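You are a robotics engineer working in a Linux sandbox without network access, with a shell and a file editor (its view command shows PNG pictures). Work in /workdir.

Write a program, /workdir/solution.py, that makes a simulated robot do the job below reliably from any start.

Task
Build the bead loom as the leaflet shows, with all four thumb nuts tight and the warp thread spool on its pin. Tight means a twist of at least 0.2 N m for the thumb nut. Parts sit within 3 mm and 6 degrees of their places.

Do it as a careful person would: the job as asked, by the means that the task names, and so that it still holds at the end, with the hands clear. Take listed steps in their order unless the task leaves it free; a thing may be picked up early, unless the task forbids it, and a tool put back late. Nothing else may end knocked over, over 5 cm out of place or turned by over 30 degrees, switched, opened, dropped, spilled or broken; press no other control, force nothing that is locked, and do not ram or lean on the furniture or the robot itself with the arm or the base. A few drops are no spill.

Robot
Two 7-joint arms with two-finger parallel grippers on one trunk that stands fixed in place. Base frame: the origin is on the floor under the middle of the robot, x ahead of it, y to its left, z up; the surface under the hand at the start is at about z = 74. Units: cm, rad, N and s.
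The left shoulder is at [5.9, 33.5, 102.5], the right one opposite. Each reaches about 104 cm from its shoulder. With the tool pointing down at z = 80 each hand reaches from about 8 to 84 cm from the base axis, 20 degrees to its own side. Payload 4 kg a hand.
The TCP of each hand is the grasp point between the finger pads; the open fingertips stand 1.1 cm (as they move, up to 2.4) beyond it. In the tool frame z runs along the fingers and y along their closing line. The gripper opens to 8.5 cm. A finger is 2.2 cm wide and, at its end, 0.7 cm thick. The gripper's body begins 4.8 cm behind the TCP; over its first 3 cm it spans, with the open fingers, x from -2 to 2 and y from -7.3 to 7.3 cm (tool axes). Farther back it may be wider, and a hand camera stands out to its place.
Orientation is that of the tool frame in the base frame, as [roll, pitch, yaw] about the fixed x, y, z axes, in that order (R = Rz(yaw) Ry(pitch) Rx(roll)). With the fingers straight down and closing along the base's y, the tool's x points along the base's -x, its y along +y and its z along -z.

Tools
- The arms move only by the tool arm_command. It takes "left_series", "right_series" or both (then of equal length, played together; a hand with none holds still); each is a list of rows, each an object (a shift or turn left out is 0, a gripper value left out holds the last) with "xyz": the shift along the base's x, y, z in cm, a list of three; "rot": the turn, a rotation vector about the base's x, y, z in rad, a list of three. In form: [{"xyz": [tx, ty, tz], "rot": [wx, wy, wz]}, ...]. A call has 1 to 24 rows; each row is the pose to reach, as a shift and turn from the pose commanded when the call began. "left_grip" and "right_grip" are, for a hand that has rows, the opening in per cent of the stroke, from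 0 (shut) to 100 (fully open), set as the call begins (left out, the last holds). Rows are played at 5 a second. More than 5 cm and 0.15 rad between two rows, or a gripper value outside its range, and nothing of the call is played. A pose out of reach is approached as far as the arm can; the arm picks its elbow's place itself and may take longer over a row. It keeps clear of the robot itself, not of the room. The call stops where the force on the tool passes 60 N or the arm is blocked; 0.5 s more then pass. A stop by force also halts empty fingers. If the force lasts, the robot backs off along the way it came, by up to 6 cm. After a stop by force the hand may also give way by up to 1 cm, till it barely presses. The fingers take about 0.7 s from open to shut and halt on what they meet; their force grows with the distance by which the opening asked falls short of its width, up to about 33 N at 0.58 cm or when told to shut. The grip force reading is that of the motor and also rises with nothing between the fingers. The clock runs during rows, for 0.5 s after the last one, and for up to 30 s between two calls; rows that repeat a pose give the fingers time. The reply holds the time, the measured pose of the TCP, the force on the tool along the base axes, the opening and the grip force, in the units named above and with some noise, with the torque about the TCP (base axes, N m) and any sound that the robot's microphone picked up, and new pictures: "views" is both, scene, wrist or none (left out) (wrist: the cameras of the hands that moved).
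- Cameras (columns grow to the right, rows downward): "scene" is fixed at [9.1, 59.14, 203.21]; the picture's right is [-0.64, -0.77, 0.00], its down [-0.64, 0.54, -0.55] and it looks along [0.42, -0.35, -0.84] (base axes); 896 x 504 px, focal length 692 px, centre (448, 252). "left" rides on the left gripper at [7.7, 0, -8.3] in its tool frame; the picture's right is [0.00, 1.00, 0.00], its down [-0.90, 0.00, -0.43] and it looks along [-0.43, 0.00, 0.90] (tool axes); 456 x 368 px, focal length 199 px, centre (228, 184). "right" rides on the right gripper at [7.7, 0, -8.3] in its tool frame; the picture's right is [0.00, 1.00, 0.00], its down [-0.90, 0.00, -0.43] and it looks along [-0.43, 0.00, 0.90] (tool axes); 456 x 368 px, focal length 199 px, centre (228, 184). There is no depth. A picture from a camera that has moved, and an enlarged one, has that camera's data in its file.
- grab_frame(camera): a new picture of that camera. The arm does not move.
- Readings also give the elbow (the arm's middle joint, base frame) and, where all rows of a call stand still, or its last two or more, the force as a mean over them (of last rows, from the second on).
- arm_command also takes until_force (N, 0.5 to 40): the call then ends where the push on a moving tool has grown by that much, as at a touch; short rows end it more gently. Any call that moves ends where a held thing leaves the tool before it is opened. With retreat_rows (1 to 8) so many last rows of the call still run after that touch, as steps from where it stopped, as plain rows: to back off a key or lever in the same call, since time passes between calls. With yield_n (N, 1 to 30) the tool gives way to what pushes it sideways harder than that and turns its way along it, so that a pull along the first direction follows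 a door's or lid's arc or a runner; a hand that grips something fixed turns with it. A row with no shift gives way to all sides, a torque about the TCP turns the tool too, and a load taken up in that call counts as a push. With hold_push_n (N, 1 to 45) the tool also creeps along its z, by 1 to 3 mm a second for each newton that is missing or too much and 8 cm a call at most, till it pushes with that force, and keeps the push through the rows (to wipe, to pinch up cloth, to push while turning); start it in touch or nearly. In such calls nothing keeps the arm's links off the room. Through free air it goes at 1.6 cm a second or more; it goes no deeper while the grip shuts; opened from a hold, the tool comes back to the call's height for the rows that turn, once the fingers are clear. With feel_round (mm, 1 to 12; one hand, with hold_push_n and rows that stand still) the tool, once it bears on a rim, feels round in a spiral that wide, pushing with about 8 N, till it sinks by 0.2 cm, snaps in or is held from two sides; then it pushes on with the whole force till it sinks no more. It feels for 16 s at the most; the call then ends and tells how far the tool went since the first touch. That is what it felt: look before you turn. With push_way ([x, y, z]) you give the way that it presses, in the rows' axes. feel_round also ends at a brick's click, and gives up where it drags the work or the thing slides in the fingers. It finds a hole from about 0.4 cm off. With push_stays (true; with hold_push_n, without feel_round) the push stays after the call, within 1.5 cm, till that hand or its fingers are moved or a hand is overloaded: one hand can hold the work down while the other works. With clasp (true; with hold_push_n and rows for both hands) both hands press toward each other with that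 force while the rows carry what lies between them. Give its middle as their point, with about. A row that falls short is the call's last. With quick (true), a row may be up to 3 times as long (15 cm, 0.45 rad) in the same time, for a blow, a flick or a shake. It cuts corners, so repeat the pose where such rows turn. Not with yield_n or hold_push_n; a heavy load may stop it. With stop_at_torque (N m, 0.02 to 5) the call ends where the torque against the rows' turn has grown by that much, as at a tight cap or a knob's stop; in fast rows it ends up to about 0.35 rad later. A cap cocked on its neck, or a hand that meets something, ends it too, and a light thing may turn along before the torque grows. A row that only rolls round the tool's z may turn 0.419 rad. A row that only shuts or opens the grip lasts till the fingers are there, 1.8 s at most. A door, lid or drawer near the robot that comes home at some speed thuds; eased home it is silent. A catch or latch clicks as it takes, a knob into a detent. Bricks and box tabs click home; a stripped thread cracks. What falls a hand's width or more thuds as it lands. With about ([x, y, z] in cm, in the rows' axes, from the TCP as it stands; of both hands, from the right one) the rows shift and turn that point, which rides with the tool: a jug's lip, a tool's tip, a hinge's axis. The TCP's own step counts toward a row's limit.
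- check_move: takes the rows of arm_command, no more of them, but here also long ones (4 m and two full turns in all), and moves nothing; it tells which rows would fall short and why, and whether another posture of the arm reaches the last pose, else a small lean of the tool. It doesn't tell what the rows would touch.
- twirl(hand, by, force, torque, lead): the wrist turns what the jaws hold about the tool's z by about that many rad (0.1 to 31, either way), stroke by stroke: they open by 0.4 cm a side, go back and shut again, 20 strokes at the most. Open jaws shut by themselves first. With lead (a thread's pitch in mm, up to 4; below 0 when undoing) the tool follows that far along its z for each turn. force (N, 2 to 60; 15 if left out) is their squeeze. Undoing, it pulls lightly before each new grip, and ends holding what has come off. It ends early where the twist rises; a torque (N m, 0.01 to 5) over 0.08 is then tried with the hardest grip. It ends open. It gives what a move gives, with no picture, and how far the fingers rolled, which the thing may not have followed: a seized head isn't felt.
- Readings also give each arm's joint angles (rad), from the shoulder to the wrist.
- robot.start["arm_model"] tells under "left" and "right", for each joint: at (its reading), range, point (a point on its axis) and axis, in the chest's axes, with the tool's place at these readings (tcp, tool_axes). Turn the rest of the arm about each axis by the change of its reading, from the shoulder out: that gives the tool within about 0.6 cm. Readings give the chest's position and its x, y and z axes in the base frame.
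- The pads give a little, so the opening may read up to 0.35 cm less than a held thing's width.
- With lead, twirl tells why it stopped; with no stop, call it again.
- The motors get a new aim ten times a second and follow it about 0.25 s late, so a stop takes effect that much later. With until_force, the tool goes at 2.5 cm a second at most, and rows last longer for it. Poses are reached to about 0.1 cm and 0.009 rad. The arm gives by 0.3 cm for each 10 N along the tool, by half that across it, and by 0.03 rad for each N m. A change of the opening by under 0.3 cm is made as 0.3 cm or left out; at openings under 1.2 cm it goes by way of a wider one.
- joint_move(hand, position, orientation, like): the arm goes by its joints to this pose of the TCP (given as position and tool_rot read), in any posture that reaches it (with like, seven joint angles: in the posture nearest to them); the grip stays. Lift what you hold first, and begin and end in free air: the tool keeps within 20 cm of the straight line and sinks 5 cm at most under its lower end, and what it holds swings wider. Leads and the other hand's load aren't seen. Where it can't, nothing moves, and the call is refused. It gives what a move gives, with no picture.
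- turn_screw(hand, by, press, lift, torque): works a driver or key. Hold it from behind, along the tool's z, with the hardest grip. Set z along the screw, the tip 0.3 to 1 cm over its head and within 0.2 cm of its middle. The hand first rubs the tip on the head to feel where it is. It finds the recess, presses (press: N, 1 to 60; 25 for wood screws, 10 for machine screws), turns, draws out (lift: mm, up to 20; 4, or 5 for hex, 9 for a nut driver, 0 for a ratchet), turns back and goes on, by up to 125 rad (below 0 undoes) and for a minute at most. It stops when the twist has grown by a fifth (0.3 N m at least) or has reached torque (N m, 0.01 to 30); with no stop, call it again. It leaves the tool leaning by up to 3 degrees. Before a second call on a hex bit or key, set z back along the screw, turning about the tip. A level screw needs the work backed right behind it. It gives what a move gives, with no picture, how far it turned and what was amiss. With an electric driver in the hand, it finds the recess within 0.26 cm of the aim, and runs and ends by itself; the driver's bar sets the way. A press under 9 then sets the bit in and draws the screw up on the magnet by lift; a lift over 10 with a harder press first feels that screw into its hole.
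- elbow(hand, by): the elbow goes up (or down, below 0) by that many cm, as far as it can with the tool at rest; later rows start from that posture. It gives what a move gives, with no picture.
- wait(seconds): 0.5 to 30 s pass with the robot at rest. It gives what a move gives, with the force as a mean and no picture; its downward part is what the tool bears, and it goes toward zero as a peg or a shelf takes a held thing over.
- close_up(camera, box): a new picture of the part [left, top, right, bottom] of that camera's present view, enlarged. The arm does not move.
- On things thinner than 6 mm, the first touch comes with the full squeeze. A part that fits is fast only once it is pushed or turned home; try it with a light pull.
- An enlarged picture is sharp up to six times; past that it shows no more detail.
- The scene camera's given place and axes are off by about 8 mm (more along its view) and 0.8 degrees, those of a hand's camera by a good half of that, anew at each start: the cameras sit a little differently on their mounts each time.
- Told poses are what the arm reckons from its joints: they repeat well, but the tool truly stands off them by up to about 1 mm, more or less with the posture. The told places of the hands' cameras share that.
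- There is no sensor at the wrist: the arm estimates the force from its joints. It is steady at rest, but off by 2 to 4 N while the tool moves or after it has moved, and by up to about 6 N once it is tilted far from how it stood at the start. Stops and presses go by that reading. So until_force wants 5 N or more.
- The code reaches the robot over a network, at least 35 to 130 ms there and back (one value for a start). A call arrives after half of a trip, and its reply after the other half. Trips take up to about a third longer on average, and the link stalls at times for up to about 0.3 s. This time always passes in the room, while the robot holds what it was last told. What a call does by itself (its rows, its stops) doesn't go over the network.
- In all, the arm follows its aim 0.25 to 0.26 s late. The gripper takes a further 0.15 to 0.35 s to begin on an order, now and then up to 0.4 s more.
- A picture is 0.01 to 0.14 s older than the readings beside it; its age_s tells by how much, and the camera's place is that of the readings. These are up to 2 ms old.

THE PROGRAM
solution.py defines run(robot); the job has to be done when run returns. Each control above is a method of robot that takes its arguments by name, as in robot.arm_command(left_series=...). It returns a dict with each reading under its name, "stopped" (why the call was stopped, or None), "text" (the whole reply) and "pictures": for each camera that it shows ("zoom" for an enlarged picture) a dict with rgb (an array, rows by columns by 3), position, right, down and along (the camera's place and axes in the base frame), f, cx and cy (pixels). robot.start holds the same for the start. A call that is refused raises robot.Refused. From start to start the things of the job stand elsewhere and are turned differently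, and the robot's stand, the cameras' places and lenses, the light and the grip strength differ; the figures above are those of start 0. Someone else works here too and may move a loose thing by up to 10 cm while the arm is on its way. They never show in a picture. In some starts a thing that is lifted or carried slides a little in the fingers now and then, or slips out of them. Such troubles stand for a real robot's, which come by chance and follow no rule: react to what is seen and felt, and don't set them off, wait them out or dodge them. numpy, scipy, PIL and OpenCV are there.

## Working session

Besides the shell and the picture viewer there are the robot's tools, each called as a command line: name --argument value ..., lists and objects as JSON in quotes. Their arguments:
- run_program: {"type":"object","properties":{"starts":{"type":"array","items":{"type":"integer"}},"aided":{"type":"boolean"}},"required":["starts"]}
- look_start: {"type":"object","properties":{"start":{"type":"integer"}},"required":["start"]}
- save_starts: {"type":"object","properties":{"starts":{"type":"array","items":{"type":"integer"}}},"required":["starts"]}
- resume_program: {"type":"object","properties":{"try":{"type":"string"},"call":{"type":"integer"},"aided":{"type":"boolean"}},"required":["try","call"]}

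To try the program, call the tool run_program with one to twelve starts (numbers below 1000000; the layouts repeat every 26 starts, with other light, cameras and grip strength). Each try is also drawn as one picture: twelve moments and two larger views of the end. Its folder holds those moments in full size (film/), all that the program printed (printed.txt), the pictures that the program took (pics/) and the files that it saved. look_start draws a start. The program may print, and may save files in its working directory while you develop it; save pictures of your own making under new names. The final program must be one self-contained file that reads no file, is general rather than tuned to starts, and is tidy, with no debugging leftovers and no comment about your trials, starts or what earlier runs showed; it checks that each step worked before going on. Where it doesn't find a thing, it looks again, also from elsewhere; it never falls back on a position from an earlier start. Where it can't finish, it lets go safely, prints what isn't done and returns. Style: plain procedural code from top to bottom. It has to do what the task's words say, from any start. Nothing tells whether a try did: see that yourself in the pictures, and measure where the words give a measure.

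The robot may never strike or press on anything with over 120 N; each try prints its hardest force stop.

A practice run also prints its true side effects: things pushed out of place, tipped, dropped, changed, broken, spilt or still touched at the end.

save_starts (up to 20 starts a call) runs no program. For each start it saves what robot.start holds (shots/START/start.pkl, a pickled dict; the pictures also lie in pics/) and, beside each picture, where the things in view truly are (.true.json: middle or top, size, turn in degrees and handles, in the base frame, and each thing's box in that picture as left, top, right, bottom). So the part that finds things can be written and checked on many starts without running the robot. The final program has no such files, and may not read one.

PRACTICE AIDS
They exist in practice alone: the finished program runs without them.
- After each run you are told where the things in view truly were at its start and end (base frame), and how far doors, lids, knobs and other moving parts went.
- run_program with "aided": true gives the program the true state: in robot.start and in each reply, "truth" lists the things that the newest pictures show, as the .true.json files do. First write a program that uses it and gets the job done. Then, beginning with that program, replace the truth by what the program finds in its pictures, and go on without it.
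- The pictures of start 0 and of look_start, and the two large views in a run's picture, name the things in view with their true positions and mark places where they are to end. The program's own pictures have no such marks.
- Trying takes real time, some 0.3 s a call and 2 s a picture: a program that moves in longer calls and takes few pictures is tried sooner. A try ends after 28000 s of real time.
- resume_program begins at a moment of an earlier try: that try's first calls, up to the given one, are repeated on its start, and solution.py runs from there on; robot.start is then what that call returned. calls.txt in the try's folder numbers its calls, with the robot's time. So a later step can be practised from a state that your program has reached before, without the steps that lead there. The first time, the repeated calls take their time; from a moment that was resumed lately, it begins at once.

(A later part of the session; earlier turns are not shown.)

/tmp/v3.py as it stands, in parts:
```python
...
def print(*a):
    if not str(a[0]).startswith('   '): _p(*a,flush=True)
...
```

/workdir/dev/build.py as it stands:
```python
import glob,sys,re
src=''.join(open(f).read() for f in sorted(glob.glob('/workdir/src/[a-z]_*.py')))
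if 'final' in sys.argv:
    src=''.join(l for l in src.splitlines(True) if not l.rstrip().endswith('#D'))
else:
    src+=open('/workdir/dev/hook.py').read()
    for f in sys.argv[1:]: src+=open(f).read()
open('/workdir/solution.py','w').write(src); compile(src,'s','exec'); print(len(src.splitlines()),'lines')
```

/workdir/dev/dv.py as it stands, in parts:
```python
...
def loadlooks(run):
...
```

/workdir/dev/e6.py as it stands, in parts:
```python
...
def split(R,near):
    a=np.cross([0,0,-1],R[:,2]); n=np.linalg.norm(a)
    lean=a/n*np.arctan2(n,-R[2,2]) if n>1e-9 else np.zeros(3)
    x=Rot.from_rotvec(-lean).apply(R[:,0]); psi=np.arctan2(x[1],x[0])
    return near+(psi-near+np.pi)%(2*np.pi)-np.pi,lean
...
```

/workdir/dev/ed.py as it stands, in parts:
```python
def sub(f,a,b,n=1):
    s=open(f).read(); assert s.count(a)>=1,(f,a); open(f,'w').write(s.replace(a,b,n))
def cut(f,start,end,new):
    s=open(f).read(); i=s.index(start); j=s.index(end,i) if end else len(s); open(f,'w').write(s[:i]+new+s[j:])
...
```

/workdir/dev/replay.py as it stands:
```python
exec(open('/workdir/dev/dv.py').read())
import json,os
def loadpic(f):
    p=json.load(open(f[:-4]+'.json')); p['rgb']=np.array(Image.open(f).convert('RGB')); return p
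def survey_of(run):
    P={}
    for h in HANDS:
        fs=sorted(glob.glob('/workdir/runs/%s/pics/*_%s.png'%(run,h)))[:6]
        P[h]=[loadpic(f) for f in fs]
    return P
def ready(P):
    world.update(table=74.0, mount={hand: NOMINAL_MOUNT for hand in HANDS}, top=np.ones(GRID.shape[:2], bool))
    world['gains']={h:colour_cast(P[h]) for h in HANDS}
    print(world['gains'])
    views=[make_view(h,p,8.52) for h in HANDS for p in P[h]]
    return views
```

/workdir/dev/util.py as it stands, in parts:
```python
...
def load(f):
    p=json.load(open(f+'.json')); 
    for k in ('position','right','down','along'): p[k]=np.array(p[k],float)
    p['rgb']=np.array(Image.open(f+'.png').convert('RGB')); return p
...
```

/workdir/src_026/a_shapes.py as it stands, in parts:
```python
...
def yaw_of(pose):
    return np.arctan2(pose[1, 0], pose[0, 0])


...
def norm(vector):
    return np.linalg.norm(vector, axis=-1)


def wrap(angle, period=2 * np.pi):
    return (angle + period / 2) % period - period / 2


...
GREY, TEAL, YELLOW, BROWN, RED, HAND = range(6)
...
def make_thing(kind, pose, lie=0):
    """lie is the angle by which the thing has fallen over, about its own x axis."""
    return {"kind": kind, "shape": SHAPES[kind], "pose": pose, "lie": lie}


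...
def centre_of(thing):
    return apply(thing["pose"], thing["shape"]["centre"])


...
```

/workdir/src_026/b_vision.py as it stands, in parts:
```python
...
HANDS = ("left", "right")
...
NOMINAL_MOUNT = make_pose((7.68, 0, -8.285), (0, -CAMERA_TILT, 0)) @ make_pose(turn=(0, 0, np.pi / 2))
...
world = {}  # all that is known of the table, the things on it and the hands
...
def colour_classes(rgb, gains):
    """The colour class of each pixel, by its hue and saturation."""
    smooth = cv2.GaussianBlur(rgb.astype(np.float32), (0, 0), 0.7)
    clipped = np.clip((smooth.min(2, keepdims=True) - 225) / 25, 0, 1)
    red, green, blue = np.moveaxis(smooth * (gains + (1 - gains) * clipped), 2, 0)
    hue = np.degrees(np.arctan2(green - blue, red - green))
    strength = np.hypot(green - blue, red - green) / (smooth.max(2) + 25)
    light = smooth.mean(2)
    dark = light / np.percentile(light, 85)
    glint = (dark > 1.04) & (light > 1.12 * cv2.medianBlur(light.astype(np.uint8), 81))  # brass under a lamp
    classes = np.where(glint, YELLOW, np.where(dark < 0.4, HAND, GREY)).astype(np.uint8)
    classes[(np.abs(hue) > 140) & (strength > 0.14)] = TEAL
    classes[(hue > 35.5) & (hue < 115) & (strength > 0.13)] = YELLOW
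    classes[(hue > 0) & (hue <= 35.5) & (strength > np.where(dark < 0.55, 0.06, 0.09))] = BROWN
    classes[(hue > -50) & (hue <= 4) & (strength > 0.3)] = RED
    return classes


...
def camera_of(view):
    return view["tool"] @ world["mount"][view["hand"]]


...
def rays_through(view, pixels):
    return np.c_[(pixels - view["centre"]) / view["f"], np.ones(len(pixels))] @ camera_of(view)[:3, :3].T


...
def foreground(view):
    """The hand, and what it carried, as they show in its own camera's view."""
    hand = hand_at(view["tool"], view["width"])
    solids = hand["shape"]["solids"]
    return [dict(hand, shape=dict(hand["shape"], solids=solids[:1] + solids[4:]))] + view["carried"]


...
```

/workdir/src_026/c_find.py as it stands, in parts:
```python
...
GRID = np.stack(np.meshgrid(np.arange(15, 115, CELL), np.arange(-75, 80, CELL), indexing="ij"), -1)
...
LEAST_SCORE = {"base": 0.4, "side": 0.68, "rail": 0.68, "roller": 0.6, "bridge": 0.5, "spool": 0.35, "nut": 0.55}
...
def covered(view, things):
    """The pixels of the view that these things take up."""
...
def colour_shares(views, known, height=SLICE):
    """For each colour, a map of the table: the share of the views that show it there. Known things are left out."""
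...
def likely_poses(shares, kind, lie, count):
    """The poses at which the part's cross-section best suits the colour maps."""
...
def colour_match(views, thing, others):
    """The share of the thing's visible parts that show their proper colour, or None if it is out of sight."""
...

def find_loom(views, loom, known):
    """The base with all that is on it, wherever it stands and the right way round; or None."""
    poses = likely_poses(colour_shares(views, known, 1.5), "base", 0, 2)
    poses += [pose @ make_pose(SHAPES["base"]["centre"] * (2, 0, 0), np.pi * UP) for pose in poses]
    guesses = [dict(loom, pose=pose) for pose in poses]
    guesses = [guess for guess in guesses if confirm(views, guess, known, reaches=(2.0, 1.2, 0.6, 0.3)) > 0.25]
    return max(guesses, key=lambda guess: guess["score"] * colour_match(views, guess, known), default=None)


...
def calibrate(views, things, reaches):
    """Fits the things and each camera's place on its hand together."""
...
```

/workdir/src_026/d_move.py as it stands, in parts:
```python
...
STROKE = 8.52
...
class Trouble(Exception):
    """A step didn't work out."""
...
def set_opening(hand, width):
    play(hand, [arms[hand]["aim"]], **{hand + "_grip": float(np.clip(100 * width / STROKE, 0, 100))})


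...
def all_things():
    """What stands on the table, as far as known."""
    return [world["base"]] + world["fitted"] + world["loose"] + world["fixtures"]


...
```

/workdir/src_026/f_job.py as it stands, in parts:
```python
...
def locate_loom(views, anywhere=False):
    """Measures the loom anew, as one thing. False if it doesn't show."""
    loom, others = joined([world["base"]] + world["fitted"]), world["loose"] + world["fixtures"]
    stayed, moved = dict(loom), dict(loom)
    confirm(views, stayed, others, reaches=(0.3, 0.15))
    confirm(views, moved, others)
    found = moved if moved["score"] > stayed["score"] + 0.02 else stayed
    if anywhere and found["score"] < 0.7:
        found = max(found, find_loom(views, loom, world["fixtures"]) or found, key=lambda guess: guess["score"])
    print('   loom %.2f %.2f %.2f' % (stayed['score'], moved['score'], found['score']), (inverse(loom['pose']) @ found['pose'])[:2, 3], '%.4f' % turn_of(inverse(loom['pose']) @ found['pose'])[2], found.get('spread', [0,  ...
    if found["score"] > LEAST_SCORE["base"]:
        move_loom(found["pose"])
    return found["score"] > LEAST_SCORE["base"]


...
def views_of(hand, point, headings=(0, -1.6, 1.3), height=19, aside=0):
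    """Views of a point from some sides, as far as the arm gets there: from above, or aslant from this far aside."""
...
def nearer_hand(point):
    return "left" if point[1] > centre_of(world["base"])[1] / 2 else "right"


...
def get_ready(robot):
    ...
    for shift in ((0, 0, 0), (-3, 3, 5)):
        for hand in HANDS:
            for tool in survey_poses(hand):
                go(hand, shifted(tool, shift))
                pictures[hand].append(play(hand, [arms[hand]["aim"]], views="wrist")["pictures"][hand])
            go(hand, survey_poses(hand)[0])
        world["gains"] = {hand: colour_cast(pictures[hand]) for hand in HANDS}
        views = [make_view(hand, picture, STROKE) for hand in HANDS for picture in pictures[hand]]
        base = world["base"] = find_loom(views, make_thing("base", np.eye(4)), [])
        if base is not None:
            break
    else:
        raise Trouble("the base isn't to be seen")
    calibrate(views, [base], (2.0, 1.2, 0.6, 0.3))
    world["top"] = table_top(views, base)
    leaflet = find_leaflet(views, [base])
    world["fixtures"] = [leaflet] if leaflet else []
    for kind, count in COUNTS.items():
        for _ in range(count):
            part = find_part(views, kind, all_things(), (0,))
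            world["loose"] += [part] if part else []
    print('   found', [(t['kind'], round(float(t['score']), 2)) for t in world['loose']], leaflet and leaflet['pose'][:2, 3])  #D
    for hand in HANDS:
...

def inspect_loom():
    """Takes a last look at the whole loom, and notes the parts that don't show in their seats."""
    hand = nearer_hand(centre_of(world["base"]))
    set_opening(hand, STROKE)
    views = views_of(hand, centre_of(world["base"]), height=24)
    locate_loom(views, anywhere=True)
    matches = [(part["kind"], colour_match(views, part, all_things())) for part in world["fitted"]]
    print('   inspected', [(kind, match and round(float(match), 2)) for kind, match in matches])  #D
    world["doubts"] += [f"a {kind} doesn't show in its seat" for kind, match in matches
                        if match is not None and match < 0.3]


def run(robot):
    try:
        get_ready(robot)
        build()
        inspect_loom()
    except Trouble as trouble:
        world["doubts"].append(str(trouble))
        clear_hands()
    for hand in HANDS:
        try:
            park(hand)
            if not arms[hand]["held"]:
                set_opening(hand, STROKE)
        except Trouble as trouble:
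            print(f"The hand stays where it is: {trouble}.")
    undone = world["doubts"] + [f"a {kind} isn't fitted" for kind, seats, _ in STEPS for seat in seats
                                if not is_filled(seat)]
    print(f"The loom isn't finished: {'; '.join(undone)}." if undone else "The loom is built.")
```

```bash
cd /workdir && cat dev/ed.py && cat > /tmp/g1.py <<'EOF'
exec(open('/workdir/dev/replay.py').read())
# collect pictures with masks of bare table and of nut tops
runs={}
for r in sorted(os.listdir('/workdir/runs')):
    if os.path.exists('/workdir/runs/%s/looks.pkl'%r) and int(r[:3])>=10: runs.setdefault(int(r.split('start')[1]),r)
out=[]
rng=np.random.default_rng(0)
for n,r in sorted(runs.items()):
    try: L=loadlooks(r)
    except Exception as e: print(r,e); continue
    L=[l for l in L if l['nfit']<=8][:70]
    for l in [L[i] for i in rng.permutation(len(L))[:22]]:
        v=l['view']; cam=camera_of(v)
        T=l['T']
        rays=rays_through(v,np.argwhere(v['classes']>=0)[:,::-1]+.5)
        g=cam[:3,3]+rays*((cam[2,3]-74)/np.maximum(-rays[:,2],1e-3))[:,None]
        base=centre_of(T[0])
        tab=((g[:,0]>46)&(g[:,0]<95)&(abs(g[:,1])<52)).reshape(v['classes'].shape)
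        tab&=cv2.dilate(covered(v,T+foreground(v)),np.ones((5,5)))==0
        nut=np.zeros(tab.shape,np.uint8)
        fg=covered(v,foreground(v)+[t for t in T if t['kind']!='nut'])
        for t in T:
            if t['kind']=='nut':
                m=cv2.erode(covered(v,[t]),np.ones((7,7)))
                if (m&fg).sum()==0: nut|=m
        out.append((r,l['n'],l['pic']['rgb'],world['gains'][l['hand']],tab,nut>0))
    print(r,len(out),flush=True)
pickle.dump(out,open('/tmp/glint.pkl','wb'))
EOF
python3 /tmp/g1.py | tail -30
```

```text
def sub(f,a,b,n=1):
    s=open(f).read(); assert s.count(a)>=1,(f,a); open(f,'w').write(s.replace(a,b,n))
def cut(f,start,end,new):
    s=open(f).read(); i=s.index(start); j=s.index(end,i) if end else len(s); open(f,'w').write(s[:i]+new+s[j:])
import glob
A,B,C,D,E,F=[(glob.glob('/workdir/src/%s_*.py'%k)+[None])[0] for k in 'abcdef']
010_start2 22
010_start3 44
010_start9 66
010_start19 88
013_start26 110
013_start27 132
013_start29 154
015_start30 176
013_start31 198
013_start33 220
013_start35 242
013_start36 264
013_start37 286
013_start40 308
013_start41 330
013_start42 352
013_start43 374
015_start47 396
021_start57 418
021_start66 440
021_start72 462
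```

```bash
cd /workdir && cat > /tmp/g2.py <<'EOF'
exec(open('/workdir/dev/replay.py').read())
D=pickle.load(open('/tmp/glint.pkl','rb'))
def cc(rgb,gains,mode):
    smooth = cv2.GaussianBlur(rgb.astype(np.float32), (0, 0), 0.7)
    clipped = np.clip((smooth.min(2, keepdims=True) - 225) / 25, 0, 1)
    red, green, blue = np.moveaxis(smooth * (gains + (1 - gains) * clipped), 2, 0)
    hue = np.degrees(np.arctan2(green - blue, red - green))
    strength = np.hypot(green - blue, red - green) / (smooth.max(2) + 25)
    light = smooth.mean(2)
    dark = light / np.percentile(light, 85)
    if mode=='A': glint = (dark > 1.04) & (light > 1.12 * cv2.medianBlur(light.astype(np.uint8), 81))
    elif mode=='none': glint=dark>9
    else:
        k,f,lo=mode
        pale=((strength<0.09)&(dark>lo)).astype(np.float32)
        local=cv2.blur(light*pale,(k,k))/(cv2.blur(pale,(k,k))+1e-6)
        glint=(dark>1.04)&(light>f*local)&(light > 1.12 * cv2.medianBlur(light.astype(np.uint8), 81))
    classes = np.where(glint, YELLOW, np.where(dark < 0.4, HAND, GREY)).astype(np.uint8)
    classes[(np.abs(hue) > 140) & (strength > 0.14)] = TEAL
    classes[(hue > 35.5) & (hue < 115) & (strength > 0.13)] = YELLOW
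    classes[(hue > 0) & (hue <= 35.5) & (strength > np.where(dark < 0.55, 0.06, 0.09))] = BROWN
    classes[(hue > -50) & (hue <= 4) & (strength > 0.3)] = RED
    return classes
for mode in ['A','none',(81,1.12,.55),(81,1.12,.75),(121,1.12,.75),(121,1.08,.8),(121,1.12,.85)]:
    a=[];b=[]
    for r,n,rgb,g,tab,nut in D:
        c=cc(rgb,g,mode)
        if tab.sum()>2000: a.append((c[tab]==YELLOW).mean())
        k,lab=cv2.connectedComponents(nut.astype(np.uint8))
        for i in range(1,k):
            if (lab==i).sum()>25: b.append((c[lab==i]==YELLOW).mean())
    a=np.array(a);b=np.array(b)
    print(mode,'table yellow mean %.4f p90 %.3f p99 %.3f'%(a.mean(),*np.percentile(a,[90,99])),'nuts',len(b),'mean %.3f  <.5: %d <.7: %d'%(b.mean(),(b<.5).sum(),(b<.7).sum()),flush=True)
EOF
python3 /tmp/g2.py
```

```text
A table yellow mean 0.0182 p90 0.065 p99 0.192 nuts 722 mean 0.979  <.5: 6 <.7: 6
none table yellow mean 0.0127 p90 0.050 p99 0.190 nuts 722 mean 0.959  <.5: 22 <.7: 29
(81, 1.12, 0.55) table yellow mean 0.0134 p90 0.056 p99 0.190 nuts 722 mean 0.979  <.5: 6 <.7: 6
(81, 1.12, 0.75) table yellow mean 0.0128 p90 0.050 p99 0.190 nuts 722 mean 0.979  <.5: 6 <.7: 6
(121, 1.12, 0.75) table yellow mean 0.0129 p90 0.050 p99 0.190 nuts 722 mean 0.979  <.5: 6 <.7: 6
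(121, 1.08, 0.8) table yellow mean 0.0136 p90 0.057 p99 0.190 nuts 722 mean 0.979  <.5: 6 <.7: 6
(121, 1.12, 0.85) table yellow mean 0.0128 p90 0.050 p99 0.190 nuts 722 mean 0.978  <.5: 6 <.7: 6
```

```bash
cd /workdir && sed -e "s/L=\[l for l in L if l\['nfit'\]<=8\]\[:70\]/L=[l for l in L if l['nfit']>8]/; s#/tmp/glint.pkl#/tmp/glint2.pkl#; s/fg=covered(v,foreground(v)+\[t for t in T if t\['kind'\]!='nut'\])/fg=covered(v,foreground(v))/; s/if t\['kind'\]=='nut':/if t['kind']=='nut' and t['pose'][2,3]>80:/; s/m=cv2.erode(covered(v,\[t\]),np.ones((7,7)))/m=cv2.erode(covered(v,[t]),np.ones((9,9)))/" /tmp/g1.py > /tmp/g1b.py && python3 /tmp/g1b.py | tail -1
python3 - <<'EOF'
s=open('/tmp/g2.py').read()
s=s.replace("    elif mode=='none'","""    elif mode[0]=='C':
        pale=(strength<0.09)&(dark>0.55)
        glint = (light > mode[2]*np.percentile(light[pale],mode[1])) & (light > 1.12 * cv2.medianBlur(light.astype(np.uint8), 81))
    elif mode=='none'""")
s=s.replace("D=pickle.load(open('/tmp/glint.pkl','rb'))","D=pickle.load(open(sys.argv[1],'rb'))")
s=s.replace("['A','none',(81,1.12,.55),(81,1.12,.75),(121,1.12,.75),(121,1.08,.8),(121,1.12,.85)]","['A','none',(121,1.12,.75),(201,1.12,.75),('C',85,1.04),('C',70,1.06),('C',60,1.1)]")
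open('/tmp/g2.py','w').write(s)
EOF
python3 /tmp/g2.py /tmp/glint.pkl; python3 /tmp/g2.py /tmp/glint2.pkl
```

```text
021_start72 240
A table yellow mean 0.0182 p90 0.065 p99 0.192 nuts 722 mean 0.979  <.5: 6 <.7: 6
none table yellow mean 0.0127 p90 0.050 p99 0.190 nuts 722 mean 0.959  <.5: 22 <.7: 29
(121, 1.12, 0.75) table yellow mean 0.0129 p90 0.050 p99 0.190 nuts 722 mean 0.979  <.5: 6 <.7: 6
(201, 1.12, 0.75) table yellow mean 0.0131 p90 0.050 p99 0.190 nuts 722 mean 0.978  <.5: 6 <.7: 6
('C', 85, 1.04) table yellow mean 0.0141 p90 0.060 p99 0.190 nuts 722 mean 0.976  <.5: 8 <.7: 8
('C', 70, 1.06) table yellow mean 0.0155 p90 0.061 p99 0.190 nuts 722 mean 0.978  <.5: 6 <.7: 6
('C', 60, 1.1) table yellow mean 0.0149 p90 0.061 p99 0.190 nuts 722 mean 0.978  <.5: 6 <.7: 7
A table yellow mean 0.0115 p90 0.035 p99 0.161 nuts 301 mean 0.946  <.5: 3 <.7: 8
none table yellow mean 0.0073 p90 0.006 p99 0.144 nuts 301 mean 0.901  <.5: 12 <.7: 28
(121, 1.12, 0.75) table yellow mean 0.0073 p90 0.006 p99 0.144 nuts 301 mean 0.944  <.5: 3 <.7: 8
(201, 1.12, 0.75) table yellow mean 0.0076 p90 0.008 p99 0.144 nuts 301 mean 0.945  <.5: 3 <.7: 8
('C', 85, 1.04) table yellow mean 0.0090 p90 0.021 p99 0.146 nuts 301 mean 0.945  <.5: 3 <.7: 8
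('C', 70, 1.06) table yellow mean 0.0097 p90 0.022 p99 0.153 nuts 301 mean 0.945  <.5: 3 <.7: 8
('C', 60, 1.1) table yellow mean 0.0093 p90 0.022 p99 0.150 nuts 301 mean 0.945  <.5: 3 <.7: 8
```

```bash
cd /workdir && sed -i -e "s/glint=(dark>1.04)&(light>f\*local)&(light > 1.12 \* cv2.medianBlur(light.astype(np.uint8), 81))/glint=(dark>1.04)\&(light>f*local)/" -e "s/^for mode in .*/for mode in [(121,1.12,.75),(161,1.12,.75),(161,1.12,.7)]:/" /tmp/g2.py && python3 /tmp/g2.py /tmp/glint.pkl; python3 /tmp/g2.py /tmp/glint2.pkl
```

```text
(121, 1.12, 0.75) table yellow mean 0.0130 p90 0.050 p99 0.190 nuts 722 mean 0.979  <.5: 5 <.7: 6
(161, 1.12, 0.75) table yellow mean 0.0132 p90 0.050 p99 0.190 nuts 722 mean 0.979  <.5: 5 <.7: 6
(161, 1.12, 0.7) table yellow mean 0.0137 p90 0.050 p99 0.190 nuts 722 mean 0.980  <.5: 5 <.7: 6
(121, 1.12, 0.75) table yellow mean 0.0078 p90 0.012 p99 0.144 nuts 301 mean 0.944  <.5: 3 <.7: 8
(161, 1.12, 0.75) table yellow mean 0.0082 p90 0.019 p99 0.144 nuts 301 mean 0.945  <.5: 3 <.7: 8
(161, 1.12, 0.7) table yellow mean 0.0086 p90 0.029 p99 0.144 nuts 301 mean 0.945  <.5: 3 <.7: 8
```

```bash
cd /workdir && cat > /tmp/e.py <<'EOF'
exec(open('dev/ed.py').read())
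sub(B,'''    glint = (dark > 1.04) & (light > 1.12 * cv2.medianBlur(light.astype(np.uint8), 81))  # brass under a lamp
''','''    pale = ((strength < 0.09) & (dark > 0.75)).astype(np.float32)
    table_light = cv2.blur(light * pale, (121, 121)) / (cv2.blur(pale, (121, 121)) + 1e-6)
    glint = (dark > 1.04) & (light > 1.12 * table_light)  # brass under a lamp
''')
sub(C,'''def find_loom(views, loom, known):
    """The base with all that is on it, wherever it stands and the right way round; or None."""
    poses = likely_poses(colour_shares(views, known, 1.5), "base", 0, 2)
''','''def find_loom(views, loom, known, count):
    """The base with all that is on it, at one of so many likeliest places and the right way round; or None."""
    poses = likely_poses(colour_shares(views, known, 1.5), "base", 0, count)
''')
sub(F,'''        found = max(found, find_loom(views, loom, world["fixtures"]) or found, key=lambda guess: guess["score"])
''','''        found = max(found, find_loom(views, loom, world["fixtures"], 2) or found, key=lambda guess: guess["score"])
''')
cut(F,'''        base = world["base"] = find_loom(views, make_thing''','''    world["top"] = table_top''','''        base = find_loom(views, make_thing("base", np.eye(4)), [], 1)
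        if base is not None:
            calibrate(views, [base], (2.0, 1.2, 0.6, 0.3))
            base = world["base"] = find_loom(views, base, [], 1)  # now that the views agree, the pin shows better
            print('   base', base and (base['score'], base['support'], centre_of(base), yaw_of(base['pose'])))  #D
        if base is not None and base["score"] > LEAST_SCORE["base"]:
            break
        world["mount"] = {hand: NOMINAL_MOUNT for hand in HANDS}
    else:
        raise Trouble("the base isn't to be seen")
    calibrate(views, [base], (0.6, 0.3))
''')
cut(F,'''def inspect_loom''','''def run(robot)''','''def inspect_loom():
    """Takes a last look at the whole loom, and notes the parts that don't show in their seats."""
    hand = nearer_hand(centre_of(world["base"]))
    set_opening(hand, STROKE)
    views = views_of(hand, centre_of(world["base"]), height=24)
    locate_loom(views, anywhere=True)
    for part in world["fitted"]:
        match = colour_match(views, part, all_things()) or 0
        if match < 0.3:  # from above, it may be hidden or lost in a glare
            match = colour_match(views_of(hand, centre_of(part), (-2, 0, 2), 18, 12), part, all_things())
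        print('   inspected', part['kind'], match)  #D
        if match is not None and match < 0.3:
            world["doubts"].append(f"a {part['kind']} doesn't show in its seat")


''')
EOF
python3 /tmp/e.py; grep -n "inspected" runs/021_start*/log.txt | cut -c1-400
```

```text
runs/021_start36/log.txt:242:[661 2373]    inspected [('side', 0.86), ('side', 0.61), ('roller', 1.0), ('roller', 1.0), ('bridge', 0.86), ('bridge', 0.85), ('rail', 0.96), ('rail', 0.96), ('nut', 1.0), ('nut', 1.0), ('nut', 1.0), ('nut', 0.98), ('spool', 0.83)]
runs/021_start57/log.txt:255:[681 2219]    inspected [('side', 0.78), ('side', 0.64), ('roller', 1.0), ('roller', 1.0), ('bridge', 0.78), ('bridge', 0.79), ('rail', 0.95), ('rail', 0.97), ('nut', 1.0), ('nut', 1.0), ('nut', 1.0), ('nut', 1.0), ('spool', 0.84)]
runs/021_start66/log.txt:204:[478 1746]    inspected [('side', 0.96), ('side', 0.64), ('roller', 0.99), ('roller', 0.99), ('bridge', 0.89), ('bridge', 0.83), ('rail', 0.97), ('rail', 0.98), ('nut', 0.99), ('nut', 0.99), ('nut', 0.99), ('nut', 1.0), ('spool', 0.86)]
runs/021_start72/log.txt:203:[445 1545]    inspected [('side', 0.76), ('side', 0.67), ('roller', 0.99), ('roller', 0.99), ('bridge', 0.81), ('bridge', 0.85), ('rail', 0.96), ('rail', 0.95), ('nut', 1.0), ('nut', 1.0), ('nut', 1.0), ('nut', 0.99), ('spool', 0.86)]
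```

```bash
cd /workdir && cat > dev/survey.py <<'EOF'

_KIND={'loom base':'base','loom side':'side','loom top rail':'rail','warp roller':'roller','spring bridge':'bridge','warp thread spool':'spool','thumb nut':'nut'}
_TR=[]
_note=note
def note(reply):
    for t in reply.get('truth') or []:
        if t['name'] in _KIND and not any(o['name']==t['name'] and norm(np.array(o['centre'])-t['centre'])<.5 for o in _TR): _TR.append(t)
    return _note(reply)
def build():
    out=[]
    for t in _TR:
        k=_KIND[t['name']]
        c=[(norm(centre_of(p)[:2]-t['centre'][:2]),p) for p in all_things() if p['kind']==k]
        d,p=min(c,key=lambda x:x[0]) if c else (99,None)
        if k=='base': out.append('yaw %.1f'%np.degrees(wrap(yaw_of(p['pose'])-np.radians(t['yaw'])-np.pi)))
        out.append('%s %.2f/%.2f'%(k,d,p['score']) if d<3 else 'MISSING %s %s'%(k,t['centre']))
    for p in world['loose']:
        if min(norm(centre_of(p)[:2]-t['centre'][:2]) for t in _TR if _KIND[t['name']]==p['kind'])>3: out.append('FALSE %s %s %.2f'%(p['kind'],centre_of(p),p['score']))
    g=GRID[world['top']]
    _bi.print(' | '.join(out),'top',g.min(0),g.max(0),'leaflet',[(f['pose'][:2,3],round(yaw_of(f['pose']),2)) for f in world['fixtures']])
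    _pk.dump(_TR,open('truth.pkl','wb'))
    raise SystemError('survey only')
_tb.format_exc_=_tb.format_exc
_tb.format_exc=lambda: '' if 'survey only' in _tb.format_exc_() else _tb.format_exc_()
EOF
python3 dev/build.py dev/survey.py
```

```text
2044 lines
```

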